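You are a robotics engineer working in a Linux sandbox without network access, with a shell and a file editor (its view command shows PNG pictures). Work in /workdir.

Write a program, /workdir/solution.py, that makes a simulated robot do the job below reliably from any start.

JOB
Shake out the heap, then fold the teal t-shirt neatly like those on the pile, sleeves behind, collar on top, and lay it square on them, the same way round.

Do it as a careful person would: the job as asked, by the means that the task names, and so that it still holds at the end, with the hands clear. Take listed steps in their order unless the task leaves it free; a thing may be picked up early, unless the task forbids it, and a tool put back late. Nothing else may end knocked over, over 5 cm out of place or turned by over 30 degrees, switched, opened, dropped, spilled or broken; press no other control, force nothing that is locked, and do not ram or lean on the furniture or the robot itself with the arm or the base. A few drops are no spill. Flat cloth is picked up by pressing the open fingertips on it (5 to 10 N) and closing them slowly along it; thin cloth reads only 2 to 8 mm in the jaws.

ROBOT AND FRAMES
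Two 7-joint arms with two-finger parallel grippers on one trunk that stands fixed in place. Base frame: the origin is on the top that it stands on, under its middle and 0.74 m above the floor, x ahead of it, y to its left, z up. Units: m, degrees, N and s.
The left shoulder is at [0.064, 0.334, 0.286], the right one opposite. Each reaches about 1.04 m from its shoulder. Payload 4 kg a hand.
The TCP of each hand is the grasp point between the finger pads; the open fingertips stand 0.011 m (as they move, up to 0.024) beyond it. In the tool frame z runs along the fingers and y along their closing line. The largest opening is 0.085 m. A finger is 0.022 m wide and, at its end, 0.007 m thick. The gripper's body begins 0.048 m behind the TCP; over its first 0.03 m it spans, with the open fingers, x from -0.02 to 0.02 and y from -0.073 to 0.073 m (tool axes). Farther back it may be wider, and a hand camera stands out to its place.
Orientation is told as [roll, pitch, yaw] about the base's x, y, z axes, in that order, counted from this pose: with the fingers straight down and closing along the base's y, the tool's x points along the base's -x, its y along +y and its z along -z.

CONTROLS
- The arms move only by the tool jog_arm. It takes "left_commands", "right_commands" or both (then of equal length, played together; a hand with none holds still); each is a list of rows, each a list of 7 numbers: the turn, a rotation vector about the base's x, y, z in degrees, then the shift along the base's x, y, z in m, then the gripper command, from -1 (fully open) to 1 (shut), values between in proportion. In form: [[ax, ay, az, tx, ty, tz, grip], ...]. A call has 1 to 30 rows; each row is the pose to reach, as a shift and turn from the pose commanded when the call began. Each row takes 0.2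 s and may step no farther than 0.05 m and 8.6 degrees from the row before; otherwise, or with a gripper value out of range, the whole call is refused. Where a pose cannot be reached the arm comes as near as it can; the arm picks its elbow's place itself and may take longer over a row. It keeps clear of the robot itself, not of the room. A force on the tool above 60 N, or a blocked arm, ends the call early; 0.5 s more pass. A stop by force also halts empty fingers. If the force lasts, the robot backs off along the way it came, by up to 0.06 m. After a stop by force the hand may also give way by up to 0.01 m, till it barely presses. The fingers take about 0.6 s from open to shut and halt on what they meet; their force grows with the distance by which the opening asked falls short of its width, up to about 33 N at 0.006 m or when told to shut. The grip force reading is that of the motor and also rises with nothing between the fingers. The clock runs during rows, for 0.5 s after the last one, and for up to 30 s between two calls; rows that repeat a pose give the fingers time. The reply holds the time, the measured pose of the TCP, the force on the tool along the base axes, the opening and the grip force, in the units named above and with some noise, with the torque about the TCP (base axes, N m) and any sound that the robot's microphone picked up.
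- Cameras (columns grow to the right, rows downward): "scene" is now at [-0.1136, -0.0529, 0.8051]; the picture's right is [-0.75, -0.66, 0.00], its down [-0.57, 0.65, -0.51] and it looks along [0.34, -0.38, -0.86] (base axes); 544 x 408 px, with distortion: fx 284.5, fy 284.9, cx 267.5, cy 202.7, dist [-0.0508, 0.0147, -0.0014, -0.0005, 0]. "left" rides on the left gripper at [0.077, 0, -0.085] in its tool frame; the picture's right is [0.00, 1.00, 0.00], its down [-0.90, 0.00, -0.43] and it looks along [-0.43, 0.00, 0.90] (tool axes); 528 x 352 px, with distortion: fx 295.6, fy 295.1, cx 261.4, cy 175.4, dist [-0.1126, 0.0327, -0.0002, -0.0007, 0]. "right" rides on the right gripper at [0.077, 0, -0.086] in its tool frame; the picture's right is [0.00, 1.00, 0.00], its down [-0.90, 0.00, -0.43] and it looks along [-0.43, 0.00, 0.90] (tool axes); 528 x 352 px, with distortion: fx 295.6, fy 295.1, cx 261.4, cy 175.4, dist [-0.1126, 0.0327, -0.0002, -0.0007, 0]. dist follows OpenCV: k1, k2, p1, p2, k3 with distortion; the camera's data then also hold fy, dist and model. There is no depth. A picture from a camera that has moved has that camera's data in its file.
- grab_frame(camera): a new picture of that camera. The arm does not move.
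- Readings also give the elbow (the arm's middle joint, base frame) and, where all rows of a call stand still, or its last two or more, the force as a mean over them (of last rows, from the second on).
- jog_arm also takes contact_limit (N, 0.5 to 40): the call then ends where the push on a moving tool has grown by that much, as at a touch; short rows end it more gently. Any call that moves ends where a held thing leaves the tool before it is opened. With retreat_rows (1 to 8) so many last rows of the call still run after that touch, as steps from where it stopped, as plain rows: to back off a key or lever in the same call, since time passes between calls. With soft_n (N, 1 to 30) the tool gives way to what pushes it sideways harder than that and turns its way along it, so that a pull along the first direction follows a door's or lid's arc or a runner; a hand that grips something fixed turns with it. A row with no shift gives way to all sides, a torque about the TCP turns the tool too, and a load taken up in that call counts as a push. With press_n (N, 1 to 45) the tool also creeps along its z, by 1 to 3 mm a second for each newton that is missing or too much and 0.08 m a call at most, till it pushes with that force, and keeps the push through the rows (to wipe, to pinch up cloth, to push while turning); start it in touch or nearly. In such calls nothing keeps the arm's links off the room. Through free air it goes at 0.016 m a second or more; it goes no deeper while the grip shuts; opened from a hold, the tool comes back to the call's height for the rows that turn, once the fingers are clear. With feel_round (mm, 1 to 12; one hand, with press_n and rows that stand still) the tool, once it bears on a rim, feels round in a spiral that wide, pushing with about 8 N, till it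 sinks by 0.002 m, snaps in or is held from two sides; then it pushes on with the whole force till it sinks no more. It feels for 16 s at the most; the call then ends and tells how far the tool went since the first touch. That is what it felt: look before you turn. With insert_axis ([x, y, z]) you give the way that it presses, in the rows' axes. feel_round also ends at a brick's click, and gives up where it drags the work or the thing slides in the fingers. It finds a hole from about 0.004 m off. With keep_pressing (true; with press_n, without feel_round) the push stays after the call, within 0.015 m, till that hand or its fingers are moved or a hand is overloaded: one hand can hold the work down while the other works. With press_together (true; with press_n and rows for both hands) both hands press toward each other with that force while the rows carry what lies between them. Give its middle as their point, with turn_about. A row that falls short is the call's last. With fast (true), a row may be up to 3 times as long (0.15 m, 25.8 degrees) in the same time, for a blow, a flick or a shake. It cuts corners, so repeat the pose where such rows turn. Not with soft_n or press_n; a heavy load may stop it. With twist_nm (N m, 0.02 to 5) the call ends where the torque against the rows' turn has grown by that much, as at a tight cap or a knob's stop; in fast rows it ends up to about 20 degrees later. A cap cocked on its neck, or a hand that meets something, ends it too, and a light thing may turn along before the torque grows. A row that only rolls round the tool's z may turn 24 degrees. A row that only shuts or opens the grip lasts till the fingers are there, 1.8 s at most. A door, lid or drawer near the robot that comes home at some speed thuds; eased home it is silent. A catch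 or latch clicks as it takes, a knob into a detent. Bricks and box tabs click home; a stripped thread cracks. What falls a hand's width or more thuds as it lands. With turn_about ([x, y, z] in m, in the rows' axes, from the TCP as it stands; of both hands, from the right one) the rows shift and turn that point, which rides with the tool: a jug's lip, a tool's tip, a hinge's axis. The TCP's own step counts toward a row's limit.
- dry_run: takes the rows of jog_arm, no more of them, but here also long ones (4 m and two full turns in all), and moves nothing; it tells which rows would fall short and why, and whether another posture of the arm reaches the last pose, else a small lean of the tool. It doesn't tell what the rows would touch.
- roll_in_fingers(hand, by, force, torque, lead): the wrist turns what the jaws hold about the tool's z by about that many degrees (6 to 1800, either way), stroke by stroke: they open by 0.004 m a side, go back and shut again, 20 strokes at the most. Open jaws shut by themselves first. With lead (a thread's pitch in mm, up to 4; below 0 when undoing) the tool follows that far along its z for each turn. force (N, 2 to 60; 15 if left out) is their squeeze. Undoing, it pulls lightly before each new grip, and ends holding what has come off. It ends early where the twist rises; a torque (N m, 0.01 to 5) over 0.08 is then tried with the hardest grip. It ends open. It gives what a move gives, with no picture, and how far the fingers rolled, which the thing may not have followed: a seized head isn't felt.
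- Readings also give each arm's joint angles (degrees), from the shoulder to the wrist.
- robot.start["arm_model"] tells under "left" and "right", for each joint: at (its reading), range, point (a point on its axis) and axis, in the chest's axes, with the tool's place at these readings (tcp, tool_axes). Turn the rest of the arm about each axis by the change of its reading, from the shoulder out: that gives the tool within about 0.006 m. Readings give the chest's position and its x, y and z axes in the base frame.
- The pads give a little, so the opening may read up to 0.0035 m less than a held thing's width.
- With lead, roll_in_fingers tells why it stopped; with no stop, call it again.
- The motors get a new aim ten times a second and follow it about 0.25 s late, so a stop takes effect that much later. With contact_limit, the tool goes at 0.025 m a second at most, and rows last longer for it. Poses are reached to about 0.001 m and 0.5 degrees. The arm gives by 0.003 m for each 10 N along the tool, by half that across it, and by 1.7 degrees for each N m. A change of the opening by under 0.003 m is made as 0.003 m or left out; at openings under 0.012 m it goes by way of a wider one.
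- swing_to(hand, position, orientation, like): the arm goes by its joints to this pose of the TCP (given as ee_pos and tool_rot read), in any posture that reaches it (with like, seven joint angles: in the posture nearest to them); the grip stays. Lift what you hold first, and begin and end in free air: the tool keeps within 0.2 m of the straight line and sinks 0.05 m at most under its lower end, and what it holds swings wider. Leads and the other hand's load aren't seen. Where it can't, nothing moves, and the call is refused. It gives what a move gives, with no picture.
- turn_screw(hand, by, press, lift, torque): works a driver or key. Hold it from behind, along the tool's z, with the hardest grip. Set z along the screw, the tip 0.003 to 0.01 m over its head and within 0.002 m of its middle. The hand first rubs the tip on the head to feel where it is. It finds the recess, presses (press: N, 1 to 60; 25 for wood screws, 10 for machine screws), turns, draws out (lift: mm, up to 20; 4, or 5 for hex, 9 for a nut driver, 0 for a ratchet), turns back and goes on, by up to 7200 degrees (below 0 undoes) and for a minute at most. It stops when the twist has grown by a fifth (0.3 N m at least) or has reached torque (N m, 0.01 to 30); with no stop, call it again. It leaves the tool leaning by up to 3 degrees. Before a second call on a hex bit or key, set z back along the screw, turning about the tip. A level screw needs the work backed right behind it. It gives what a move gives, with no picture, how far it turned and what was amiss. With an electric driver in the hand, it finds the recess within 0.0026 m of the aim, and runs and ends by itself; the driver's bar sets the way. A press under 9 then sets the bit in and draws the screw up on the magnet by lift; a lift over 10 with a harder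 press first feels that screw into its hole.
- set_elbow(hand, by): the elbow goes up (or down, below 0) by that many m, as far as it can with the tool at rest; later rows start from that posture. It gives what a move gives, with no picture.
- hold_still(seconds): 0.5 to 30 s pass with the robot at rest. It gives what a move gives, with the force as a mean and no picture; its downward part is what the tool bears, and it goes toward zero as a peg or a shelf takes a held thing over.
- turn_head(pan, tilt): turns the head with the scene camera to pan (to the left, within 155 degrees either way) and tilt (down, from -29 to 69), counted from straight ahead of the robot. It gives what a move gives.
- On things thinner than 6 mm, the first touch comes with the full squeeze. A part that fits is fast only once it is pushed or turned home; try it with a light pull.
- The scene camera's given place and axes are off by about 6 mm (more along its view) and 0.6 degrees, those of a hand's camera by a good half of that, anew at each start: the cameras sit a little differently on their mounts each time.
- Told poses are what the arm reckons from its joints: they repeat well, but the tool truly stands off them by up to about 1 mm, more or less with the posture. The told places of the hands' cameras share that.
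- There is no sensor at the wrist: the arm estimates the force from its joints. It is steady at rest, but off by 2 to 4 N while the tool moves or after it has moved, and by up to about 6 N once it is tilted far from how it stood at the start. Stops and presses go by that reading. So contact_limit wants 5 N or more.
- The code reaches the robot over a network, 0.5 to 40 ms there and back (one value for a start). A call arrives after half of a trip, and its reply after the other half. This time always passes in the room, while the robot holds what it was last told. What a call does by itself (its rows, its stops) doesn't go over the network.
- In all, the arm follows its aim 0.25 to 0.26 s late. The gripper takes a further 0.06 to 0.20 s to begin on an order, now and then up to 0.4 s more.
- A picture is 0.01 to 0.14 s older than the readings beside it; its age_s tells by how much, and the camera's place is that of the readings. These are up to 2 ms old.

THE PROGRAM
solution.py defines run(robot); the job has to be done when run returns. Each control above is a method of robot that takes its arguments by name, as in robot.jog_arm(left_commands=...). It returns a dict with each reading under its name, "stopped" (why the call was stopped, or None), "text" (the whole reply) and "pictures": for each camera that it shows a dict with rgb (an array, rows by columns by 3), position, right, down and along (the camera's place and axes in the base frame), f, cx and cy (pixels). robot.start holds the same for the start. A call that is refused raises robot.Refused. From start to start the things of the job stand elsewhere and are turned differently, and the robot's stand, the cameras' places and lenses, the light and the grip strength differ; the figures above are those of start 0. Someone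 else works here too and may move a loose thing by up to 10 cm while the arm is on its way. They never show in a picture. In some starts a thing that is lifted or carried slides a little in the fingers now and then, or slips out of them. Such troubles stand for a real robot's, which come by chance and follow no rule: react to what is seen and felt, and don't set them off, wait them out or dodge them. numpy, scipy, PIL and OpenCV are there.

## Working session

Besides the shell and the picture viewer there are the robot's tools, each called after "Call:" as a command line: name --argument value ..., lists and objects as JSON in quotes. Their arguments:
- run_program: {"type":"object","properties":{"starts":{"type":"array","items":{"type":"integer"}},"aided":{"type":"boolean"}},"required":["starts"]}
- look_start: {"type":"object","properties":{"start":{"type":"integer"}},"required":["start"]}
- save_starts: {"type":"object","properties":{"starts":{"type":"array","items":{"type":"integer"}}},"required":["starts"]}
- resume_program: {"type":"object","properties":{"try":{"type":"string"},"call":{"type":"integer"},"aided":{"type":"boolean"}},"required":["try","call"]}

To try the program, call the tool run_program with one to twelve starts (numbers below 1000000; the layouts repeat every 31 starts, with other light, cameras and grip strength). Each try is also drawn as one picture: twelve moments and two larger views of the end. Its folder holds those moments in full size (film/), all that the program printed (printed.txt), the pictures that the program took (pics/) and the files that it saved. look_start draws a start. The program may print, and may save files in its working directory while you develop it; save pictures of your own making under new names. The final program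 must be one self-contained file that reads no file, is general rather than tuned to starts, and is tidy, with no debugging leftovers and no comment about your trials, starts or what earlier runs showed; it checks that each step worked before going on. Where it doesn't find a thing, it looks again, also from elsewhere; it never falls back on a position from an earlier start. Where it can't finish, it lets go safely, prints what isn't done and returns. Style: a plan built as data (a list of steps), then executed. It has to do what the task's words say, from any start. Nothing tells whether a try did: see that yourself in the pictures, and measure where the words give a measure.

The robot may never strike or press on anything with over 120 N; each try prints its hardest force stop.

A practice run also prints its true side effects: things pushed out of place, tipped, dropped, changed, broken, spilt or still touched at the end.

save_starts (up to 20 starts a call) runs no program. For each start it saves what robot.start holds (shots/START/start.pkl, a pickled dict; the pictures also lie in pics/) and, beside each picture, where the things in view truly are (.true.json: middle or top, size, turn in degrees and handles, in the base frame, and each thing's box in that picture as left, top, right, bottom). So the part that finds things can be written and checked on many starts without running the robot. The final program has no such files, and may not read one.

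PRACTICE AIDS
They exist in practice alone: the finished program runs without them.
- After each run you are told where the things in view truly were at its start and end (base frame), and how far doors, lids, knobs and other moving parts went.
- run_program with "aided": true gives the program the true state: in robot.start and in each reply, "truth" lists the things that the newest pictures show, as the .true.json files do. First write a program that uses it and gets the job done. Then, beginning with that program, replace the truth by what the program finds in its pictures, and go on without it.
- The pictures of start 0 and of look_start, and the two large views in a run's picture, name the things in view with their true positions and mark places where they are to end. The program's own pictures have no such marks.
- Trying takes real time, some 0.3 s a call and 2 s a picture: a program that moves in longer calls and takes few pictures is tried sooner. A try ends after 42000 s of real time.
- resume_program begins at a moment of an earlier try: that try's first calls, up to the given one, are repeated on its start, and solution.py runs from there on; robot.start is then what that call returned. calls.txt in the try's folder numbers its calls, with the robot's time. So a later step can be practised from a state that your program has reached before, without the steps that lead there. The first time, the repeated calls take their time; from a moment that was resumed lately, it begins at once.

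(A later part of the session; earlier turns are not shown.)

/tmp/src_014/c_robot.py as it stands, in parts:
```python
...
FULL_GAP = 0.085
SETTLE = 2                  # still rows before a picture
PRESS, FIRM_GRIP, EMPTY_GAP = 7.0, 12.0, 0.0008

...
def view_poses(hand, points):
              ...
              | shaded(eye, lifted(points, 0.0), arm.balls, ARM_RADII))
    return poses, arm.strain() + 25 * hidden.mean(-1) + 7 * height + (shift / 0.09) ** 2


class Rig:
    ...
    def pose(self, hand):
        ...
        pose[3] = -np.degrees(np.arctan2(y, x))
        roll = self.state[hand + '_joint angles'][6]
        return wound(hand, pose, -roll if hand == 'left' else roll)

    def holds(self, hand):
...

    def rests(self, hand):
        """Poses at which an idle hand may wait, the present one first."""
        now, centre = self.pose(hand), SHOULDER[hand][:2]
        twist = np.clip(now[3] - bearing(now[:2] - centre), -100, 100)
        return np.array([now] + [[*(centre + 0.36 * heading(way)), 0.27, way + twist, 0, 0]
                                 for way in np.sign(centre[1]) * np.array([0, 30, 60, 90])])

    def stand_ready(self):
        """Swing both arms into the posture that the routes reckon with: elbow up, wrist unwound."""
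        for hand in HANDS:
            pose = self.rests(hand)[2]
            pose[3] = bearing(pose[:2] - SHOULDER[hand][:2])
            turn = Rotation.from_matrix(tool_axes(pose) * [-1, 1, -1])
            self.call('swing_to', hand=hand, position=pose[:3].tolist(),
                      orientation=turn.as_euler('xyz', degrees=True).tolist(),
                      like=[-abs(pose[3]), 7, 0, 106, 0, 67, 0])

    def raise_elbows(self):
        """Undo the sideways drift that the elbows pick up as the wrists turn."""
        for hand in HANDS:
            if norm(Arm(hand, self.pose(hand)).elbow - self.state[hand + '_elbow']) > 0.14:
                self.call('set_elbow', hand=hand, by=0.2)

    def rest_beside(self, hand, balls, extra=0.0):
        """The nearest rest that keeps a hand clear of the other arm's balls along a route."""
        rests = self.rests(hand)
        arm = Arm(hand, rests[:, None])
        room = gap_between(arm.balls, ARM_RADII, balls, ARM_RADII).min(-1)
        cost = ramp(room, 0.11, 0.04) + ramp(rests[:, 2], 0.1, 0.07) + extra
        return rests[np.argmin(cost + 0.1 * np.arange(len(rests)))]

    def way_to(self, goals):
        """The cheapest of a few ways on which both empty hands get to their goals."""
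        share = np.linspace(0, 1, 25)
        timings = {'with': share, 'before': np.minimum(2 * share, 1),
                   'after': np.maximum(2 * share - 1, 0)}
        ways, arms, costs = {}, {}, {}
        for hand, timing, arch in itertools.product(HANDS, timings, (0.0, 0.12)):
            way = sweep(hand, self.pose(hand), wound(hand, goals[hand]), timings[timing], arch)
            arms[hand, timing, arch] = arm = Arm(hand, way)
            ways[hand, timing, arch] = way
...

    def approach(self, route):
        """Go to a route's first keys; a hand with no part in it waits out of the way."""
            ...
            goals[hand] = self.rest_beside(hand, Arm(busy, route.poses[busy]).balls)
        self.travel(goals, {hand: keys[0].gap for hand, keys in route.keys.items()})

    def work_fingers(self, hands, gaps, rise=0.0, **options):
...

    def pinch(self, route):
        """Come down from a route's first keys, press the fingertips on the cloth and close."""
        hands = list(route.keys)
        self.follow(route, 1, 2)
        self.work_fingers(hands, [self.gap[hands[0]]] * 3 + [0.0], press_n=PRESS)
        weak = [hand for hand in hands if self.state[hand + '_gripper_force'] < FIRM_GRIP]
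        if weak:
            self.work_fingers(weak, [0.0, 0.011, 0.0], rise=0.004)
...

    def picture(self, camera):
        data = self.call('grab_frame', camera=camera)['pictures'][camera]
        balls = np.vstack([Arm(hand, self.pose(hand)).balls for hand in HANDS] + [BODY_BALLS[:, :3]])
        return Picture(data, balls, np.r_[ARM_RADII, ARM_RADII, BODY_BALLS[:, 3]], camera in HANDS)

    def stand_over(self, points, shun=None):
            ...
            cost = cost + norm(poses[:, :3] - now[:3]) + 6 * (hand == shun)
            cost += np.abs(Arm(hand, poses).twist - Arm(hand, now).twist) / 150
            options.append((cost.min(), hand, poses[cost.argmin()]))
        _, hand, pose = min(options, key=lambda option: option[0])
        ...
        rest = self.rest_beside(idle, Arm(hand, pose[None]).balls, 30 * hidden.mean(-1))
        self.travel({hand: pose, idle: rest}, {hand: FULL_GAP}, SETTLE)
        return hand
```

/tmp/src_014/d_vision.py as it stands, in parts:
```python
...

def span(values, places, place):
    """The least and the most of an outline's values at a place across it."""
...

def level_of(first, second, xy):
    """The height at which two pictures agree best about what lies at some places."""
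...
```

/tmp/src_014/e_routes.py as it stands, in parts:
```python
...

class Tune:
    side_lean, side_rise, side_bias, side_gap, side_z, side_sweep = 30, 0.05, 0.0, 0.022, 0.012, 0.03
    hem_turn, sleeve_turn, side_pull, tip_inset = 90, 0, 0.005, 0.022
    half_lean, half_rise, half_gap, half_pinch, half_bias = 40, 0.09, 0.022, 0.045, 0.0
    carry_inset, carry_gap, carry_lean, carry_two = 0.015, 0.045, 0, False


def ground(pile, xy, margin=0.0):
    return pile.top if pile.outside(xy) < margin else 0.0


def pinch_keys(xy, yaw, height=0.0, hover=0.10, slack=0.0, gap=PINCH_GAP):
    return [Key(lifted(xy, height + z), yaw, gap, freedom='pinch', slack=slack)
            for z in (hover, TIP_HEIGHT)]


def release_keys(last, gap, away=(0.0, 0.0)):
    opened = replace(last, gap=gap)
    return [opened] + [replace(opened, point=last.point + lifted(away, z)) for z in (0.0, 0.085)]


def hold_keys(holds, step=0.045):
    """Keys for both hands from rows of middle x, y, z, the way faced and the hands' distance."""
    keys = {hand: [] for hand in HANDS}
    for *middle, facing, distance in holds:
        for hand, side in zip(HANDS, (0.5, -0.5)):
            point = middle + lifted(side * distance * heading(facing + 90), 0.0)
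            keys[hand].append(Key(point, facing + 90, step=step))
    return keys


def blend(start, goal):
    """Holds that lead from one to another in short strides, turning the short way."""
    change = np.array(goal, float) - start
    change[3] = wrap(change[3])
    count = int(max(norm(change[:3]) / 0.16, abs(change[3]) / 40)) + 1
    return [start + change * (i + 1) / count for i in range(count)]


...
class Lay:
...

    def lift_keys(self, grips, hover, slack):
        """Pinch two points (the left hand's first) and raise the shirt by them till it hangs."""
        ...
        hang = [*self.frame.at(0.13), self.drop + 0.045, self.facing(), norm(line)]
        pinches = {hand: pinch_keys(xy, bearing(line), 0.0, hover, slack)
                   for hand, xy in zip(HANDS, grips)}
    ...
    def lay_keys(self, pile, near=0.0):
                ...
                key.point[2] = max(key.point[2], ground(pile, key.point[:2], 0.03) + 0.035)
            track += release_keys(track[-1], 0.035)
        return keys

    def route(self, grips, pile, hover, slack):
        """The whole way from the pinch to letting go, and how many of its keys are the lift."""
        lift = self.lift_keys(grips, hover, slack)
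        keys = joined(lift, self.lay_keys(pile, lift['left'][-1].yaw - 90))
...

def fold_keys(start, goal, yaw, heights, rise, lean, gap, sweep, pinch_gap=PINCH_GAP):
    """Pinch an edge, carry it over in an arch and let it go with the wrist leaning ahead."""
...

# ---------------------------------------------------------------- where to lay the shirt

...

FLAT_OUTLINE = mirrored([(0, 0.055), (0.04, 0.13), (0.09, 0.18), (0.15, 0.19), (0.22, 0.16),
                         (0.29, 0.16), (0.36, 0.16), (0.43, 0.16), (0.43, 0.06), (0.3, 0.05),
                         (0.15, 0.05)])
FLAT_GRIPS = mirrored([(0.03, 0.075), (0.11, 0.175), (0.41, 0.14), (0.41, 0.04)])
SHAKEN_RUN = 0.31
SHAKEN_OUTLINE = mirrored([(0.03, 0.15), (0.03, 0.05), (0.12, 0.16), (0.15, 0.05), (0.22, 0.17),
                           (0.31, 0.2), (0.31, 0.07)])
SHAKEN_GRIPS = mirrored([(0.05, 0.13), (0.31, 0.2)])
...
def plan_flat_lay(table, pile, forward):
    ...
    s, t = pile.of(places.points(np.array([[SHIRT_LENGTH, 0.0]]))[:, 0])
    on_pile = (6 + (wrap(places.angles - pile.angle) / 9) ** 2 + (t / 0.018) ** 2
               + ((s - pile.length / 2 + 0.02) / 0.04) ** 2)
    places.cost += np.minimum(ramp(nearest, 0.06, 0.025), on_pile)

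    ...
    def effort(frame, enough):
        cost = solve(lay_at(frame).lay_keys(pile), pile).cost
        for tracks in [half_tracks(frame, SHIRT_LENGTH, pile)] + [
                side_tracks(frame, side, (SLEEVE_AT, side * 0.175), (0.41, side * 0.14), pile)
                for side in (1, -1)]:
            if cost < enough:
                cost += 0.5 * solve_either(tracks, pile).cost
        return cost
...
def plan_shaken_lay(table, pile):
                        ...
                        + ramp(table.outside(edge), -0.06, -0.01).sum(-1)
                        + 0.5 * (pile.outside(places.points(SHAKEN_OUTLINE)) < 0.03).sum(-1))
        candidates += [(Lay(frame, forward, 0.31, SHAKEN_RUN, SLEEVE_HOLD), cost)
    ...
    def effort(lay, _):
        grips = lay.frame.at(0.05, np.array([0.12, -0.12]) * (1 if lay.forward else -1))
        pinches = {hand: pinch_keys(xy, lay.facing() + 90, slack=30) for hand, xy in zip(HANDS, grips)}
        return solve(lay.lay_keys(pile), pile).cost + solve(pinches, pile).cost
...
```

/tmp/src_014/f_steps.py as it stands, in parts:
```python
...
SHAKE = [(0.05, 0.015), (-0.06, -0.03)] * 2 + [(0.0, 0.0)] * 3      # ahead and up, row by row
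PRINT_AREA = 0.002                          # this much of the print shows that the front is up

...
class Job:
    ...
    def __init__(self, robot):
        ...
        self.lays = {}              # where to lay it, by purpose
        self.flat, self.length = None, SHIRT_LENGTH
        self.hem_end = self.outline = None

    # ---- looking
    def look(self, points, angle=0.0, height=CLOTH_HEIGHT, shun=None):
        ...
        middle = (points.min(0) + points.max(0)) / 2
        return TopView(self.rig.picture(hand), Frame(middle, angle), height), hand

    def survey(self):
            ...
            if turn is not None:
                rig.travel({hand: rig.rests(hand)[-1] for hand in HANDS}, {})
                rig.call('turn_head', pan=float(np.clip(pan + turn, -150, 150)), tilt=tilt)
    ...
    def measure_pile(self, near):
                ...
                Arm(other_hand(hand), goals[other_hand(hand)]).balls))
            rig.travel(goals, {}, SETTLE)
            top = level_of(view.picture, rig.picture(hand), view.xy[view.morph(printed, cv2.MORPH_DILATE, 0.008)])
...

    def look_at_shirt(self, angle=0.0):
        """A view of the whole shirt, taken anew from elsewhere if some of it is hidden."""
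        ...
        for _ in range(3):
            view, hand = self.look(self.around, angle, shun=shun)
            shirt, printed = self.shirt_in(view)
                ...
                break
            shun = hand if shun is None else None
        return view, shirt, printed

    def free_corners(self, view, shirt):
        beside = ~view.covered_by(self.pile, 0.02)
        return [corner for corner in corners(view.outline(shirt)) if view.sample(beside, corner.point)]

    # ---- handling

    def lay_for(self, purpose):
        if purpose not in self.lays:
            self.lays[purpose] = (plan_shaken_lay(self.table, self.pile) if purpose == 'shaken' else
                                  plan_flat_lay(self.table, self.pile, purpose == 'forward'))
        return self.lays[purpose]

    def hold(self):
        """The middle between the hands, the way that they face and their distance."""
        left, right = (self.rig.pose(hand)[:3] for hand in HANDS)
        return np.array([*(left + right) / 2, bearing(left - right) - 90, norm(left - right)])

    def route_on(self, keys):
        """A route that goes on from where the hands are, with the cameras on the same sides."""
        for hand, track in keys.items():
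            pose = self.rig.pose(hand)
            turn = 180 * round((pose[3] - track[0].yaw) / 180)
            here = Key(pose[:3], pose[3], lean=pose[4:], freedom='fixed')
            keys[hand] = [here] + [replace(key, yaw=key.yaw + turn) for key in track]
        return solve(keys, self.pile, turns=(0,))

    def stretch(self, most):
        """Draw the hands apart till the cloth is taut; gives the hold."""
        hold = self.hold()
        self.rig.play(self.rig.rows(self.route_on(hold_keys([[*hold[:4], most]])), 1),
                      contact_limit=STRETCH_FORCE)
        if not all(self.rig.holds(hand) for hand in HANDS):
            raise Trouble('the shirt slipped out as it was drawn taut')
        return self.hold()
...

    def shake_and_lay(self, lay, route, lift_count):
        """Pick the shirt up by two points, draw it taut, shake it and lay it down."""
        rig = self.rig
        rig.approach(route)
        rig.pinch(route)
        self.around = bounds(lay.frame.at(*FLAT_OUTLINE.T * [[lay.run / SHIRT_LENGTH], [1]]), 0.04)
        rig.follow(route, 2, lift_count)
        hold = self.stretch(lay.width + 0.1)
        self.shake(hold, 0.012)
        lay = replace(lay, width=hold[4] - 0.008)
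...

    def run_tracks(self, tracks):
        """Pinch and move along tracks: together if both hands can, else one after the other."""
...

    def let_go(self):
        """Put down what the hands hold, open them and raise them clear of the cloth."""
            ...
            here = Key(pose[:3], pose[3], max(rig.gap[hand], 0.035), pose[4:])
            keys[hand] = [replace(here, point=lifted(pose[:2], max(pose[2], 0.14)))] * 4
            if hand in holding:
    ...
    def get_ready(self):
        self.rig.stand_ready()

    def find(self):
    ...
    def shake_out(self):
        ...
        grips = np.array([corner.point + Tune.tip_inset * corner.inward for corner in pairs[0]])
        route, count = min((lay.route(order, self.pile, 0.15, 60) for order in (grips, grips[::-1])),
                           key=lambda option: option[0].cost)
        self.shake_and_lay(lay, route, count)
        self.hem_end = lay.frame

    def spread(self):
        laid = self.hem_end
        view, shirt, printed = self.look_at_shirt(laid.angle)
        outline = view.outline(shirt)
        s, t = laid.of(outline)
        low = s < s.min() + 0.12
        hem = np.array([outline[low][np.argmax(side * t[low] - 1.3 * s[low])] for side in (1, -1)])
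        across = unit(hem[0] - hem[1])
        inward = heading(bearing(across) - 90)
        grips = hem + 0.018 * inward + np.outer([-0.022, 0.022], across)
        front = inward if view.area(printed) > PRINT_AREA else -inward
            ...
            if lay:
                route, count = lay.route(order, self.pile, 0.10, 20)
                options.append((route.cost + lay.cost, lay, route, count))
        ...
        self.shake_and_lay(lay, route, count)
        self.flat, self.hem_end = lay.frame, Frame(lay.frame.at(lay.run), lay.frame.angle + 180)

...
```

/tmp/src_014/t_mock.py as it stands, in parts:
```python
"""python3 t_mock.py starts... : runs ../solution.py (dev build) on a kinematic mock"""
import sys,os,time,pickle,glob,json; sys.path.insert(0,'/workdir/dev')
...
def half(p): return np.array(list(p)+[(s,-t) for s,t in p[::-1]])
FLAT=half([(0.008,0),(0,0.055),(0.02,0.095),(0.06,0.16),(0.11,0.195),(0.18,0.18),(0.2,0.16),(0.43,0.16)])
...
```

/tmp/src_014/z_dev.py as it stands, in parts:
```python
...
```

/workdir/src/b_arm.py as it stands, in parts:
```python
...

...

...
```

```bash
cd /workdir/src; python3 - <<'P'
s=open('b_arm.py').read()
a=s.index("        side, fingers = unit(np.cross(UP, out))"); b=s.index("        wrist, elbow = wrist[..., None, :]")
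s=s[:a]+'''        self.hand, self.out, self.fore = hand, out, unit(wrist - self.elbow)
        self.hinge = unit(np.cross(self.fore, axes[..., 2]))
        self.bend = turn_between(self.fore, axes[..., 2], self.hinge)
        self.twist = turn_between(-axes[..., 1], self.hinge, axes[..., 2])
'''+s[b:]
s=s.replace('''    def strain(self, pile=None):''','''    def joints(self):
        """The joint angles, from the shoulder to the wrist."""
        shoulder, side = SHOULDER[self.hand], unit(np.cross(UP, self.out))
        mirror, upper = np.sign(shoulder[1]), unit(self.elbow - shoulder)
        return np.array([-mirror * bearing(self.out), turn_between(UP, upper, side), 0,
                         turn_between(upper, self.fore, side),
                         mirror * turn_between(side, self.hinge, self.fore),
                         self.bend, -mirror * self.twist])

    def strain(self, pile=None):''')
s=s.replace('''        low, radii = self.balls[..., 2:6, :], ARM_RADII[2:6]''','''        own = norm(self.balls[..., :7, :] - SHOULDER[self.hand]) - ARM_RADII[:7] - 0.07
        low, radii = self.balls[..., 2:6, :], ARM_RADII[2:6]''')
s=s.replace('''                + ramp(self.bend, 100, 113) + ramp(np.abs(self.twist), 115, 152)
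                + ramp(self.radius, 0.2, 0.12) + ramp(body, 0.04, 0.012)
''','''                + ramp(self.bend, 100, 113) + ramp(self.bend, 30, 12)
                + ramp(np.abs(self.twist), 115, 158) + ramp(self.radius, 0.25, 0.15)
                + ramp(body, 0.04, 0.012) + ramp(own.min(-1), 0.08, 0.03)
''')
s=s[:s.index("def sweep(hand")].rstrip()+'\n'
open('b_arm.py','w').write(s)

s=open('c_robot.py').read()
s=s.replace('''SETTLE = 2                  # still rows before a picture
''','''HOVER = 0.17                # the least height at which an arm swings
''')
s=s.replace('''        roll = self.state[hand + '_joint angles'][6]
        return wound(hand, pose, -roll if hand == 'left' else roll)
''','''        return pose
''')
a=s.index("    def rests(self, hand):"); b=s.index("    def approach(self, route):")
s=s[:a]+'''    def rests(self, hand):
        """Poses at which an idle hand may wait, the present one first."""
        centre = SHOULDER[hand][:2]
        return np.array([self.pose(hand)] + [[*(centre + 0.38 * heading(way)), 0.27, way, 0, 0]
                                             for way in np.sign(centre[1]) * np.array([0, 30, 60, 90])])

    def rest_beside(self, hand, balls, extra=0.0):
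        """The nearest rest that keeps a hand clear of the other arm's balls along a route."""
        rests = self.rests(hand)
        room = gap_between(Arm(hand, rests[:, None]).balls, ARM_RADII, balls, ARM_RADII).min(-1)
        cost = ramp(room, 0.14, 0.06) + ramp(rests[:, 2], 0.12, 0.09) + extra
        return rests[np.argmin(cost + 0.1 * np.arange(len(rests)))]

    def elbow_drift(self, hand):
        return norm(Arm(hand, self.pose(hand)).elbow - self.state[hand + '_elbow'])

    def raise_elbows(self):
        """Undo the sideways drift that the elbows pick up as the wrists turn."""
        for hand in HANDS:
            if self.elbow_drift(hand) > 0.14:
                self.call('set_elbow', hand=hand, by=0.2)

    def swing(self, hand, pose):
        """Take an empty hand to a pose by its joints, elbow up; tells whether the way was free."""
        if np.allclose(pose[:3], self.pose(hand)[:3], atol=0.003) and self.elbow_drift(hand) < 0.1:
            if np.allclose(tool_axes(pose), self.axes(hand), atol=0.02):
                return True
        turn = Rotation.from_matrix(tool_axes(pose) * [-1, 1, -1])
        try:
            self.call('swing_to', hand=hand, position=pose[:3].tolist(),
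                      orientation=turn.as_euler('xyz', degrees=True).tolist(),
                      like=Arm(hand, pose).joints().tolist())
        except Trouble:
            return False
        return norm(pose[:3] - self.state[hand + '_ee_pos']) < 0.02

    def travel(self, goals):
        """Take the empty hands to their goals in turn, by way of their rests if they would meet."""
        def crowded(hand):
            idle = other_hand(hand)
            return Arm(hand, goals[hand]).crowding(Arm(idle, self.pose(idle)).balls)
        for aside in ((), HANDS[:1], HANDS[1:], HANDS):
            for hand in aside:
                self.swing(hand, self.rests(hand)[2])
            first, second = sorted(HANDS, key=crowded)
            if self.swing(first, goals[first]):
                if self.swing(second, goals[second]):
                    return
            elif self.swing(second, goals[second]) and self.swing(first, goals[first]):
                return
        raise Trouble("the arms are in each other's way")

'''+s[b:]
s=s.replace('''        self.travel(goals, {hand: keys[0].gap for hand, keys in route.keys.items()})
''','''        self.travel(goals)
''')
s=s.replace('''    def pinch(self, route):
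        """Come down from a route's first keys, press the fingertips on the cloth and close."""
        hands = list(route.keys)
        self.follow(route, 1, 2)
        self.work_fingers(hands, [self.gap[hands[0]]] * 3 + [0.0], press_n=PRESS)
        weak = [hand for hand in hands if self.state[hand + '_gripper_force'] < FIRM_GRIP]
''','''    def pinch(self, route, firm=True):
        """Come down from a route's first keys, press the fingertips on the cloth and close."""
        hands = list(route.keys)
        self.follow(route, 1, 2)
        self.work_fingers(hands, [self.gap[hands[0]]] * 3 + [0.0], press_n=PRESS)
        weak = [hand for hand in hands if firm and self.state[hand + '_gripper_force'] < FIRM_GRIP]
''')
s=s.replace('''    def picture(self, camera):
''','''    def picture(self, camera):
        """A picture at rest; a hand's fingers are first opened to its sides."""
        if camera in HANDS:
            self.work_fingers([camera], [FULL_GAP])
''')
s=s.replace("self.travel({hand: pose, idle: rest}, {hand: FULL_GAP}, SETTLE)","self.travel({hand: pose, idle: rest})")
s=s.replace("            cost += np.abs(Arm(hand, poses).twist - Arm(hand, now).twist) / 150\n","            cost += np.abs(Arm(hand, poses).twist - Arm(hand, now).twist) / 300\n")
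open('c_robot.py','w').write(s)

s=open('e_routes.py').read()
a=s.index("class Tune:"); b=s.index("def hold_keys(")
s=s[:a]+'''class Tune:
    side_lean, side_rise, side_open, side_z, side_sweep = 30, 0.05, 0.022, 0.012, 0.03
    side_gap, side_inset, side_pull, tip_inset = 0.045, 0.017, 0.005, 0.022
    hem_gap, hem_inset, lay_lean = 0.045, 0.018, 0
    half_lean, half_rise, half_gap, half_inset, half_at = 20, 0.10, 0.045, 0.008, 0.205
    carry_inset, carry_gap, carry_lean, carry_two, carry_tilt = 0.005, 0.06, 40, False, 0


def ground(pile, xy, margin=0.0):
    return pile.top if np.min(pile.outside(xy)) < margin else 0.0


def fingertips(xy, yaw, gap):
    return Frame(xy, yaw).at(0.0, np.array([-1, 1]) * (gap / 2 + 0.004))


def on_one_level(pile, xy, inward, gap):
    """A pinch, moved along its closing line till it doesn't straddle the pile's edge."""
    for shift in sorted(np.arange(-0.01, 0.045, 0.005), key=abs):
        beside = pile.outside(fingertips(xy + shift * inward, bearing(inward) + 90, gap))
        if (beside > 0.016).all() or (beside < 0).all():
            return xy + shift * inward
    return xy


def pinch_keys(pile, xy, yaw, gap=PINCH_GAP, slack=0.0, thickness=0.0):
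    low = ground(pile, fingertips(xy, yaw, gap), 0.012) + thickness + TIP_HEIGHT
    return [Key(lifted(xy, z), yaw, gap, freedom='pinch', slack=slack)
            for z in (max(HOVER, low + 0.12), low)]


def release_keys(last, gap, away=(0.0, 0.0)):
    opened = replace(last, gap=gap)
    return [opened] + [replace(opened, point=last.point + lifted(away, z))
                       for z in (0.0, HOVER - TIP_HEIGHT)]


'''+s[b:]
s=s.replace('''    def lift_keys(self, grips, hover, slack):''','''    def lift_keys(self, grips, pile, gap, slack):''')
s=s.replace("pinch_keys(xy, bearing(line), 0.0, hover, slack)","pinch_keys(pile, xy, bearing(line), gap, slack)")
s=s.replace('''    def route(self, grips, pile, hover, slack):''','''    def route(self, grips, pile, gap, slack):''').replace("self.lift_keys(grips, hover, slack)","self.lift_keys(grips, pile, gap, slack)")
s=s.replace('''            track += release_keys(track[-1], 0.035)
''','''            ahead = heading(self.frame.angle) * (Tune.lay_lean > 0)
            track[-2].lean, track[-1].lean = 0.5 * Tune.lay_lean * ahead, Tune.lay_lean * ahead
            track += release_keys(track[-1], 0.03, 0.025 * ahead)
''')
a=s.index("def fold_keys("); b=s.index("# ---------------------------------------------------------------- where to lay")
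s=s[:a]+'''def fold_keys(pile, start, goal, gap, thickness, rise, lean, sweep):
    """Pinch an edge, carry it over in an arch and let it go with the wrist leaning ahead."""
    ahead = unit(goal - start)
    keys = pinch_keys(pile, start, bearing(ahead) + 90, gap)
    first, last = keys[-1].point[2], ground(pile, goal, 0.025) + thickness + TIP_HEIGHT
    for share, up in ((0.08, 0.45), (0.3, 0.88), (0.55, 1.0), (0.82, 0.62), (1, 0)):
        z = first + np.sqrt(share) * (last - first) + up * rise
        keys.append(Key(lifted(start + share * (goal - start), z), keys[0].yaw,
                        lean=share * lean * ahead, step=0.03))
    return keys + release_keys(keys[-1], Tune.side_open, sweep * ahead)


def side_tracks(flat, side, edges, creases, pile):
    """Fold a side onto the back by its sleeve and its hem corner, given as (s, distance out)."""
    tracks, gap = [], Tune.side_gap
    for (s, out), crease, slack, pull in zip(edges, creases, (0.016, -0.004), (-1, 1)):
        start = on_one_level(pile, flat.at(s, side * (out - Tune.side_inset)),
                             heading(flat.angle - 90 * side), gap)
        grip = side * flat.of(start)[1]
        goal = flat.at(s + pull * Tune.side_pull, side * (grip - 2 * (grip - gap / 2 - crease + slack)))
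        tracks.append(fold_keys(pile, start, goal, gap, Tune.side_z, Tune.side_rise,
                                Tune.side_lean, Tune.side_sweep))
    return tracks


def half_tracks(flat, hems, width, pile, drape=0.0):
    """Fold the hem half onto the collar half; `hems` tells s at its two corners."""
    tracks, gap = [], Tune.half_gap
    for hem, t in zip(hems, np.array([1, -1]) * (width / 2 - 0.022)):
        start = on_one_level(pile, flat.at(hem - Tune.half_inset, t), -heading(flat.angle), gap)
        grip = flat.of(start)[0]
        goal = flat.at(grip - 2 * (grip - gap / 2 - Tune.half_at - 0.008) - drape, t)
        tracks.append(fold_keys(pile, start, goal, gap, 0.022, Tune.half_rise, Tune.half_lean, 0.02))
    return tracks


def carry_tracks(folded, face_up, pile):
    """Lift the folded shirt by its fold and draw it over the pile, collar end first."""
    length, along = folded.length, heading(folded.angle)
    facing = folded.angle + (0 if face_up else 180)
    grip = folded.at(Tune.carry_inset - length / 2)
    base, top = ground(pile, grip, 0.01), length + pile.top + 0.07
    apart = 0.135 if Tune.carry_two else 0.0
    raised = np.array([*(grip + 0.7 * length * along), top, facing, apart])
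    holds = [np.array([*(grip + 0.15 * length * along), base + 0.45 * length, facing, apart]), raised]
    holds += blend(raised, [*pile.at(pile.length / 2 + 0.025), top, pile.angle, apart])
    end = Tune.carry_inset - pile.length / 2
    for s, z in ((pile.length / 2, length + 0.005), (0.0, 0.66 * length), (end + 0.03, 0.075), (end, 0.042)):
        holds.append([*pile.at(s), pile.top + z, holds[-1][3], apart])
    tracks = []
    for hand, side in zip(HANDS[:1 + Tune.carry_two], (0.5, -0.5)):
        keys = pinch_keys(pile, grip + side * apart * heading(facing + 90), facing + 90,
                          Tune.carry_gap, thickness=0.012)
        for key in keys:
            key.lean = -Tune.carry_tilt * along
        keys += [replace(key, step=0.03) for key in hold_keys(holds)[hand]]
        for key, share in zip(keys[-3:], (0.4, 0.8, 1)):
            key.lean = -share * Tune.carry_lean * heading(pile.angle)
        tracks.append(keys + release_keys(keys[-1], 0.025, -0.03 * heading(pile.angle)))
    return tracks


'''+s[b:]
s=s.replace('''FLAT_OUTLINE = mirrored([(0, 0.055), (0.04, 0.13), (0.09, 0.18), (0.15, 0.19), (0.22, 0.16),
                         (0.29, 0.16), (0.36, 0.16), (0.43, 0.16), (0.43, 0.06), (0.3, 0.05),
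                         (0.15, 0.05)])
FLAT_GRIPS = mirrored([(0.03, 0.075), (0.11, 0.175), (0.41, 0.14), (0.41, 0.04)])
''','''NECK_AT = 0.035                             # from where the hands start to lay it
FLAT_OUTLINE = mirrored([(0, 0.055), (0.04, 0.13), (0.11, 0.215), (0.17, 0.2), (0.22, 0.16),
                         (0.29, 0.16), (0.36, 0.16), (0.42, 0.16), (0.42, 0.06), (0.3, 0.05),
                         (0.15, 0.05)]) + [NECK_AT, 0]
FLAT_GRIPS = mirrored([(0.06, 0.07), (0.11, 0.2), (0.4, 0.15), (0.4, 0.07)]) + [NECK_AT, 0]
''')
s=s.replace('''    on_pile = (6 + (wrap(places.angles - pile.angle) / 9) ** 2 + (t / 0.018) ** 2
               + ((s - pile.length / 2 + 0.02) / 0.04) ** 2)
''','''    on_pile = (6 + (wrap(places.angles - pile.angle) / 12) ** 2 + (t / 0.018) ** 2
               + ((s - pile.length / 2 - 0.015) / 0.018) ** 2)
''')
s=s.replace('''        cost = solve(lay_at(frame).lay_keys(pile), pile).cost
        for tracks in [half_tracks(frame, SHIRT_LENGTH, pile)] + [
                side_tracks(frame, side, (SLEEVE_AT, side * 0.175), (0.41, side * 0.14), pile)
                for side in (1, -1)]:
''','''        cost = solve(lay_at(frame).lay_keys(pile), pile).cost
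        flat = Frame(frame.at(NECK_AT), frame.angle)
        for tracks in [half_tracks(flat, (0.41, 0.41), pile.width, pile)] + [
                side_tracks(flat, side, [(SLEEVE_AT, 0.21), (0.39, 0.155)], [pile.width / 2] * 2, pile)
                for side in (1, -1)]:
''')
s=s.replace("pinch_keys(xy, lay.facing() + 90, slack=30) for hand, xy in zip(HANDS, grips)}","pinch_keys(pile, xy, lay.facing() + 90, slack=30)\n                   for hand, xy in zip(HANDS, grips)}")
s=s.replace("+ 0.5 * (pile.outside(places.points(SHAKEN_OUTLINE)) < 0.03).sum(-1))","+ (pile.outside(places.points(SHAKEN_OUTLINE)) < 0.04).sum(-1))")
s=s.replace("(0.31, 0.2), (0.31, 0.07)])","(0.31, 0.22), (0.31, 0.07)])")
open('e_routes.py','w').write(s)

s=open('d_vision.py').read()
a=s.index("def span(values"); b=s.index("def level_of")
s=s[:a]+'''def farthest(values, places, place):
    """The most of an outline's positive values at a place across it; NaN where it has a gap."""
    near = (np.abs(places - place) < 0.004) & (values > 0.03)
    return values[near].max() if near.any() else np.nan


'''+s[b:]
open('d_vision.py','w').write(s)
P
grep -n "span(" *.py | grep -v "^t_"
```

```text
f_steps.py:243:            middles = [np.mean(span(t, s, station)) for station in stations]
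f_steps.py:248:        self.length = np.mean([span(s, t, side)[1] for side in (0.11, -0.11)])
f_steps.py:250:        widths = np.array([np.ptp(span(t, s, station)) for station in (0.06, 0.12, 0.25, 0.3, 0.37)])
f_steps.py:260:        sleeve = SLEEVE_AT, side * (np.max(side * np.array(span(t, s, SLEEVE_AT))) - 0.018)
z_dev.py:59:    log('   outline s',s.min(),s.max(),'len',job.length,' '.join('%.2f:%d/%d'%(st,*np.round(1000*np.array(span(t,s,st)))) for st in (0.03,0.06,0.12,0.18,0.24,0.3,0.36,0.4)))
```

```bash
cd /workdir/src; python3 - <<'P'
s=open('f_steps.py').read()
s=s.replace('''        self.flat, self.length = None, SHIRT_LENGTH
        self.hem_end = self.outline = None
''','''        self.view = None            # the newest view from above
        self.laid = None            # the frame along which the shirt was last laid
        self.flat = None            # the shirt's own frame, once it lies flat
        self.outline = None         # its edge, but for what the pile confuses
        self.length, self.drape = SHIRT_LENGTH, 0.0
''')
s=s.replace('''        return TopView(self.rig.picture(hand), Frame(middle, angle), height), hand
''','''        self.view = TopView(self.rig.picture(hand), Frame(middle, angle), height)
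        return self.view, hand
''')
s=s.replace("                rig.travel({hand: rig.rests(hand)[-1] for hand in HANDS}, {})","                rig.travel({hand: rig.rests(hand)[-1] for hand in HANDS})")
s=s.replace("rig.travel(goals, {}, SETTLE)","rig.travel(goals)")
s=s.replace('''    def look_at_shirt(self, angle=0.0):''','''    def look_at_shirt(self, angle=0.0, height=CLOTH_HEIGHT):''').replace("self.look(self.around, angle, shun=shun)","self.look(self.around, angle, height, shun)")
s=s.replace('''            shun = hand if shun is None else None
        return view, shirt, printed
''','''            shun = hand if shun is None else None
        outline = view.outline(shirt)
        self.outline = outline[~view.sample(view.covered_by(self.pile, 0.018), outline)]
        return view, shirt, printed

    def out(self, side, station):
        """How far the flat shirt's edge lies from its axis."""
        s, t = self.flat.of(self.outline)
        return farthest(side * t, s, station)

    def centre(self, stations):
        """Set the shirt's frame at its collar, midway between its sides."""
        for _ in range(2):
            self.flat = Frame(self.flat.at(self.flat.of(self.outline)[0].min()), self.flat.angle)
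            middles = np.array([(self.out(1, s) - self.out(-1, s)) / 2 for s in stations])
            s, t = stations[np.isfinite(middles)], middles[np.isfinite(middles)]
            if len(s) < 2:
                raise Trouble("I can't make out the shirt's sides", 'shake')
            slope = np.mean((s - s.mean()) * t) / (s.var() + 0.001)
            self.flat = Frame(self.flat.at(0.0, t.mean() - slope * s.mean()),
                              self.flat.angle + np.degrees(np.arctan(slope)))

    def far_end(self, places, least, otherwise):
        """Where the shirt ends along its axis, at some places across it."""
        s, t = self.flat.of(self.outline)
        ends = np.array([farthest(s - least, t, place) + least for place in places])
        return np.nanmin(ends) if np.isfinite(ends).any() else otherwise

    def shift_under(self, hand, xy):
        """By about how much the cloth round a point lies otherwise than in the last view."""
        then = self.view
        now = TopView(self.rig.picture(hand), Frame(xy, 0.0), then.height, half=0.1)
        seen = now.clear & then.sample(then.clear & ~then.covered_by(self.pile, 0.02), now.xy)
        differ = (now.teal != then.sample(then.teal, now.xy)) & seen & ~now.covered_by(self.pile, 0.02)
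        return 2 * now.cell * ndimage.distance_transform_edt(differ)[norm(now.xy - xy) < 0.04].max()
''')
s=s.replace('''        rig.approach(route)
        rig.pinch(route)
        self.around = bounds(lay.frame''','''        self.grasp(route)
        self.laid = lay.frame
        self.around = bounds(lay.frame''')
s=s.replace('''        rig.follow(route, 2, lift_count)
''','''        rig.follow(route, 2, lift_count)
        rig.raise_elbows()
''')
s=s.replace('''    def shake_and_lay(''','''    def grasp(self, route, firm=True):
        """Go over a route's pinches, see that the cloth is still there and take it."""
        self.rig.approach(route)
        for hand, keys in route.keys.items():
            if self.shift_under(hand, keys[1].point[:2]) > MOVED:
                raise Trouble('the shirt has been moved', 'find')
        self.rig.pinch(route, firm)

    def shake_and_lay(''')
a=s.index("    def run_tracks("); b=s.index("    def let_go(")
s=s[:a]+'''    def run_tracks(self, tracks, firm=True):
        route = solve_either(tracks, self.pile)
        self.grasp(route, firm)
        self.rig.follow(route, 2)

'''+s[b:]
s=s.replace("max(pose[2], 0.14)","max(pose[2], HOVER)")
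s=s.replace('''PRINT_AREA =''','''MOVED = 0.1
PRINT_AREA =''')
s=s.replace('''        self.rig.stand_ready()
''','''        self.rig.travel({hand: self.rig.rests(hand)[2] for hand in HANDS})
''')
s=s.replace("lay.route(order, self.pile, 0.15, 60)","lay.route(order, self.pile, PINCH_GAP, 60)")
s=s.replace('''        self.shake_and_lay(lay, route, count)
        self.hem_end = lay.frame
''','''        self.shake_and_lay(lay, route, count)
''')
s=s.replace('''        laid = self.hem_end
        view, shirt, printed = self.look_at_shirt(laid.angle)
        outline = view.outline(shirt)
        s, t = laid.of(outline)
        low = s < s.min() + 0.12
        hem = np.array([outline[low][np.argmax(side * t[low] - 1.3 * s[low])] for side in (1, -1)])
        across = unit(hem[0] - hem[1])
''','''        view, shirt, printed = self.look_at_shirt(self.laid.angle)
        s, t = self.laid.of(self.outline)
        low = s < s.min() + 0.12
        hem = np.array([self.outline[low][np.argmax(side * t[low] - 1.3 * s[low])] for side in (1, -1)])
        if not 0.25 < norm(hem[0] - hem[1]) < 0.35:
            raise Trouble("the hem doesn't lie out straight", 'shake')
        across = unit(hem[0] - hem[1])
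''')
s=s.replace("hem + 0.018 * inward","hem + Tune.hem_inset * inward").replace("lay.route(order, self.pile, 0.10, 20)","lay.route(order, self.pile, Tune.hem_gap, 20)")
a=s.index("        self.flat, self.hem_end = lay.frame")
s=s[:a]+'''        self.flat, self.laid = lay.frame, Frame(lay.frame.at(lay.run), lay.frame.angle + 180)

    def measure_flat(self):
        view, shirt, printed = self.look_at_shirt(self.flat.angle)
        self.centre(np.r_[0.012, 0.02, np.arange(0.23, 0.39, 0.02)])
        self.length = np.mean([self.far_end([t], 0.3, 0.0) for t in (0.125, -0.125)])
        widths = np.array([self.out(1, s) + self.out(-1, s) for s in (0.06, 0.12, 0.25, 0.3, 0.36)])
        if self.length < 0.38 or (widths < [0.22, 0.31, 0.26, 0.26, 0.25]).any():
            raise Trouble("the shirt doesn't lie flat", 'spread')
        if view.area(printed & ~view.covered_by(self.pile, 0.0)) > PRINT_AREA:
            raise Trouble('the shirt lies face up', 'spread')
        self.drape = 0.02 if self.pile.outside(self.flat.at(0.33)) < 0 else 0.0

    def fold_side(self, side):
        s, t = self.flat.of(self.outline)
        hem_at = s[np.argmax(np.where(side * t > 0.1, s + side * t, -1))] - 0.018
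        edges = [(station, self.out(side, station)) for station in (SLEEVE_AT, hem_at)]
        width = self.pile.width
        creases = np.array([width / 2, width / 2 - self.drape / 2])
        if side < 0:
            opposite = np.array([self.out(1, SLEEVE_AT), self.out(1, hem_at - 0.02)])
            creases = np.where(np.abs(opposite - width / 2) < 0.035, width - opposite, creases - [0, 0.008])
        self.run_tracks(side_tracks(self.flat, side, edges, creases, self.pile), firm=False)
        self.look_at_shirt(self.flat.angle)

    def fold_half(self):
        self.centre(np.arange(0.05, 0.39, 0.02))
        width = np.nanmedian([self.out(1, s) + self.out(-1, s) for s in (0.08, 0.3, 0.34, 0.38)])
        hems = [self.far_end(side * np.array([0.05, 0.065]), 0.3, self.length) for side in (1, -1)]
        self.run_tracks(half_tracks(self.flat, hems, width, self.pile, self.drape))
        self.around = ring(self.flat.at(0.1), 0.17)

    def lay_on_pile(self):
        self.look_at_shirt(self.flat.angle, 0.018)
        self.centre(np.arange(0.05, 0.19, 0.02))
        length = self.far_end([-0.02, 0.02], 0.14, Tune.half_at - self.drape / 2)
        folded = Box(self.flat.at(length / 2), self.flat.angle + 180, length, self.pile.width)
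        self.run_tracks(carry_tracks(folded, False, self.pile))

    def check(self):
        self.look(ring(self.pile.origin, 0.17), self.pile.angle, self.pile.top + 0.02)
'''
open('f_steps.py','w').write(s)

s=open('z_dev.py').read()
s=s.replace("""    if name in ('swing_to','set_elbow'): log('  ',name,a['hand'],self.state[a['hand']+'_joint angles'])
""","""    if name=='set_elbow' or name=='swing_to' and self.elbow_drift(a['hand'])>0.03: log('  ',name,a['hand'],self.elbow_drift(a['hand']),self.state[a['hand']+'_joint angles'])
""")
s=s.replace("""    out=_call(self,name,**a)
""","""    try: out=_call(self,name,**a)
    except Trouble as e: log('   REFUSED',name,a.get('hand'),_r(np.array(a.get('position',0))),str(e)[:260]); raise
""")
s=s.replace("""    if name=='grab_frame':
""","""    if name=='grab_frame' and self.state.get(a['camera']+'_ee_pos',[0,0,1])[2]>0.22:
""")
s=s.replace("'open',t['lies_open'])","'open',t['lies_open'],*(['corners',t['corners']] if _STEP[0] in ('stack','check') else []))")
a=s.index("def _widths"); b=s.index("for _s in PLAN:")
s=s[:a]+'''def _widths(job,*a,**k):
    s,t=job.flat.of(job.outline)
    log('   outline s',s.min(),s.max(),'len',job.length,' '.join('%.2f:%.0f/%.0f'%(st,-1000*job.out(-1,st),1000*job.out(1,st)) for st in (0.03,0.06,0.12,0.18,0.24,0.3,0.36,0.4)))
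_after(Job,'fold_side',_widths); _after(Job,'centre',_widths)
_after(Job,'shift_under',lambda s,o,*a:log('   shift',a[0],o))
'''+s[b:]
a=s.index("def _scene")
s=s[:a]+'''def _aim(job,*a,**k):
    log('   lays',{k:(_r(v.frame.origin),_r(v.frame.angle),v.forward,_r(v.cost)) for k,v in job.lays.items() if v})
_after(Job,'find',_aim)
'''
open('z_dev.py','w').write(s)

s=open('t_mock.py').read()
s=s.replace('''self.put(hand,position,R.from_euler('xyz',orientation,degrees=True).as_matrix()*[-1,1,-1]); return self.out(7)''','''a=self.put(hand,position,R.from_euler('xyz',orientation,degrees=True).as_matrix()*[-1,1,-1]); return self.out(5)''')
s=s.replace("W.update(frame=lay.frame,poly=SHAKEN if lay.run<0.35 else FLAT,dots=None)","W.update(frame=lay.frame if lay.run<0.35 else Frame(lay.frame.at(0.035),lay.frame.angle),poly=SHAKEN if lay.run<0.35 else FLAT,dots=None)")
s=s.replace("(0.11,0.195),(0.18,0.18),(0.2,0.16),(0.43,0.16)","(0.11,0.22),(0.18,0.2),(0.19,0.16),(0.415,0.16)")
s=s.replace("W.update(frame=Frame(f.at(0.34),f.angle),poly=np.array([(1,1),(1,-1),(-1,-1),(-1,1)])*[0.111,0.092],dots=Frame(f.at(0.325),f.angle+180),z=0.06 if pile.outside(f.at(0.34))<0 else 0.02)","W.update(frame=Frame(f.at(0.103),f.angle),poly=np.array([(1,1),(1,-1),(-1,-1),(-1,1)])*[0.103,0.092],dots=None,z=0.02)")
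open('t_mock.py','w').write(s)
P
cat > v0.py <<'P'
P
./build.sh dev v0.py; cd /workdir/src; time OMP_NUM_THREADS=1 OPENBLAS_NUM_THREADS=1 python3 t_mock.py 2>&1 | cut -c1-170
```

```text
1442 ../solution.py
Giving up, as the cloth lies where the hands cannot get at it. Not done: lay the shirt out face down; see that it lies flat; fold one side and its sleeve onto the back; f
0 t 243.0 routes 14.7 6.6 1.2 0.8 16.5 2.1 
      100.7     5    MOCK strain l,r,crowd ([21.3, 0.0, 0.0], 0, 7)
1 t 237.5 routes 11.5 5.5 0.8 0.9 11.2 0.0
2 t 253.0 routes 11.4 7.5 1.0 6.5 12.9 0.0 
       59.0     4    MOCK strain l,r,crowd ([0.1, 10.4, 0.0], 1, 7) 
       60.9     4    MOCK strain l,r,crowd ([0.0, 6.1, 0.0], 0, 23) 
      202.4     5    MOCK strain l,r,crowd ([0.0, 88.3, 0.0], 13, 21) 
      207.1     5    MOCK strain l,r,crowd ([0.3, 13.9, 0.2], 14, 20)
3 t 241.3 routes 21.6 3.5 2.0 3.0 11.7 0.0 
       55.6     3    MOCK strain l,r,crowd ([22.0, 0.0, 0.0], 1, 4) 
       58.9     3    MOCK strain l,r,crowd ([91.7, 0.0, 0.0], 1, 7) 
       60.8     3    MOCK strain l,r,crowd ([66.0, 0.0, 0.0], 13, 26)
4 t 246.2 routes 7.6 6.3 0.6 0.6 10.7 0.0 
       60.6     3    MOCK strain l,r,crowd ([0.0, 7.5, 0.0], 9, 26) 
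      197.3     5    MOCK strain l,r,crowd ([0.0, 49.7, 0.0], 9, 17)
5 t 240.9 routes 1.0 7.4 0.3 0.8 12.1 0.9
6 t 233.6 routes 15.2 5.2 0.8 0.5 8.6 0.0 
      186.1     5    MOCK strain l,r,crowd ([0.0, 36.3, 0.0], 2, 28)
7 t 244.6 routes 3.5 4.0 0.8 0.9 12.1 0.4 
       99.1     5    MOCK strain l,r,crowd ([0.0, 8.0, 0.0], 0, 7)
8 t 240.9 routes 1.3 6.5 0.7 1.1 12.3 0.4 
       94.8     5    MOCK strain l,r,crowd ([0.0, 21.2, 0.0], 0, 7)
9 t 244.7 routes 0.8 6.6 0.7 1.1 14.3 0.5 
       99.1     4    MOCK strain l,r,crowd ([0.0, 5.4, 0.0], 0, 7)
10 t 244.4 routes 3.6 5.1 0.3 0.8 12.3 0.5 
       99.0     4    MOCK strain l,r,crowd ([0.0, 19.3, 0.0], 0, 7)
11 t 238.1 routes 8.9 7.5 0.8 1.7 16.1 0.0 
       57.9     3    MOCK strain l,r,crowd ([0.0, 5.9, 0.0], 1, 7) 
       59.8     3    MOCK strain l,r,crowd ([0.0, 7.1, 0.0], 9, 26)
12 t 247.3 routes 5.2 6.5 0.2 1.5 12.7 1.2 
      193.9     6    MOCK strain l,r,crowd ([7.8, 0.2, 0.3], 3, 4) 
      195.3     6    MOCK strain l,r,crowd ([7.8, 0.2, 0.3], 0, 4)
13 t 245.6 routes 3.7 5.1 0.3 0.7 12.0 0.8 
      100.0     5    MOCK strain l,r,crowd ([0.0, 20.8, 0.0], 0, 7)
14 t 250.6 routes 3.6 3.8 1.5 1.6 9.2 4.9 
      198.0     6    MOCK strain l,r,crowd ([4.4, 1.7, 0.3], 3, 4) 
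      199.3     6    MOCK strain l,r,crowd ([4.4, 1.7, 0.3], 0, 4)
15 t 248.6 routes 8.5 3.3 0.6 0.6 6.7 0.5 
      196.6     5    MOCK strain l,r,crowd ([0.0, 38.8, 0.0], 11, 17)
16 t 180.1 routes 22.9 216.3 30.8 216.3 30.8 216.3 
       61.1     3    MOCK strain l,r,crowd ([4.4, 11.6, 0.0], 13, 25) 
       77.4     5 TROUBLE the cloth lies where the hands cannot get at it -> None l w0.0300 g0 z0.270 F[0.0, 0.0, 0.0] r w0.0850 g0 z0.455 F[0.0, 0.0, 0.0] 
      102.3     5    MOCK strain l,r,crowd ([13.1, 0.0, 0.0], 10, 20) 
      109.9     5    MOCK strain l,r,crowd ([7.0, 1.1, 0.0], 1, 7) 
      111.8     5    MOCK strain l,r,crowd ([11.2, 1.1, 0.0], 13, 26) 
      128.3     6 TROUBLE the cloth lies where the hands cannot get at it -> None l w0.0300 g0 z0.270 F[0.0, 0.0, 0.0] r w0.0850 g0 z0.455 F[0.0, 0.0, 0.0] 
      152.3     6    MOCK strain l,r,crowd ([13.1, 0.0, 0.0], 10, 20) 
      159.9     6    MOCK strain l,r,crowd ([7.0, 1.1, 0.0], 1, 7) 
      161.8     6    MOCK strain l,r,crowd ([11.2, 1.1, 0.0], 13, 26) 
      178.3     7 TROUBLE the cloth lies where the hands cannot get at it -> None l w0.0300 g0 z0.270 F[0.0, 0.0, 0.0] r w0.0850 g0 z0.455 F[0.0, 0.0, 0.0]
17 t 247.1 routes 4.8 4.8 0.9 1.1 13.1 0.5
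18 t 249.2 routes 16.4 9.3 1.2 0.7 10.0 0.0
19 t 254.4 routes 5.0 1.2 0.7 0.3 6.1 2.3 
      203.5     5    MOCK strain l,r,crowd ([0.0, 48.9, 0.0], 10, 30) 
      236.1     6    MOCK strain l,r,crowd ([0.0, 16.2, 0.0], 26, 29)
20 t 244.7 routes 0.5 6.9 0.3 1.5 13.5 0.6 
       98.8     5    MOCK strain l,r,crowd ([0.0, 13.1, 0.0], 0, 7)
21 t 240.4 routes 12.6 5.4 0.6 1.1 7.4 0.0 
      191.5     5    MOCK strain l,r,crowd ([0.0, 26.1, 0.0], 9, 17)
22 t 246.0 routes 1.3 6.1 0.3 2.1 9.1 1.2 
      192.2     6    MOCK strain l,r,crowd ([4.8, 0.3, 0.4], 3, 4) 
      193.6     6    MOCK strain l,r,crowd ([4.8, 0.3, 0.4], 0, 4)
23 t 245.3 routes 3.1 6.0 0.5 0.8 12.2 0.6 
       99.8     5    MOCK strain l,r,crowd ([0.1, 15.4, 0.0], 0, 7)
24 t 245.6 routes 3.8 3.9 0.9 1.0 12.7 0.5
25 t 245.2 routes 3.0 5.1 0.4 0.7 12.2 0.5
26 t 254.1 routes 8.3 23.5 0.9 0.7 10.3 0.0 
       47.2     3    MOCK strain l,r,crowd ([1.0, 9.6, 0.0], 2, 4) 
       51.9     3    MOCK strain l,r,crowd ([0.8, 11.0, 0.0], 0, 12) 
       87.2     5    MOCK strain l,r,crowd ([1.4, 0.9, 4.4], 0, 1) 
       87.9     5    MOCK strain l,r,crowd ([1.4, 0.9, 4.4], 0, 1) 
       88.7     5    MOCK strain l,r,crowd ([0.8, 0.9, 6.4], 0, 4) 
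       93.3     5    MOCK strain l,r,crowd ([0.0, 19.5, 0.1], 15, 19)
27 t 241.5 routes 5.0 5.3 0.9 1.1 12.1 0.5 
       95.6     5    MOCK strain l,r,crowd ([0.0, 6.3, 0.0], 0, 7)
28 t 249.7 routes 12.4 1.5 0.8 0.5 6.0 0.7 
      198.6     5    MOCK strain l,r,crowd ([0.0, 55.9, 0.0], 11, 30)
29 t 247.9 routes 10.3 1.6 0.6 0.8 7.2 3.5 
       52.2     3    MOCK strain l,r,crowd ([0.0, 0.1, 5.3], 4, 17) 
      197.2     5    MOCK strain l,r,crowd ([0.1, 34.8, 0.0], 2, 29) 
      229.5     5    MOCK strain l,r,crowd ([0.0, 12.7, 0.0], 24, 29)
30 t 245.7 routes 5.9 2.3 2.0 1.0 6.0 0.3 
      197.1     5    MOCK strain l,r,crowd ([25.2, 0.0, 0.0], 11, 29)
real	1m31.386s
user	2m43.723s
sys	0m11.441s
```

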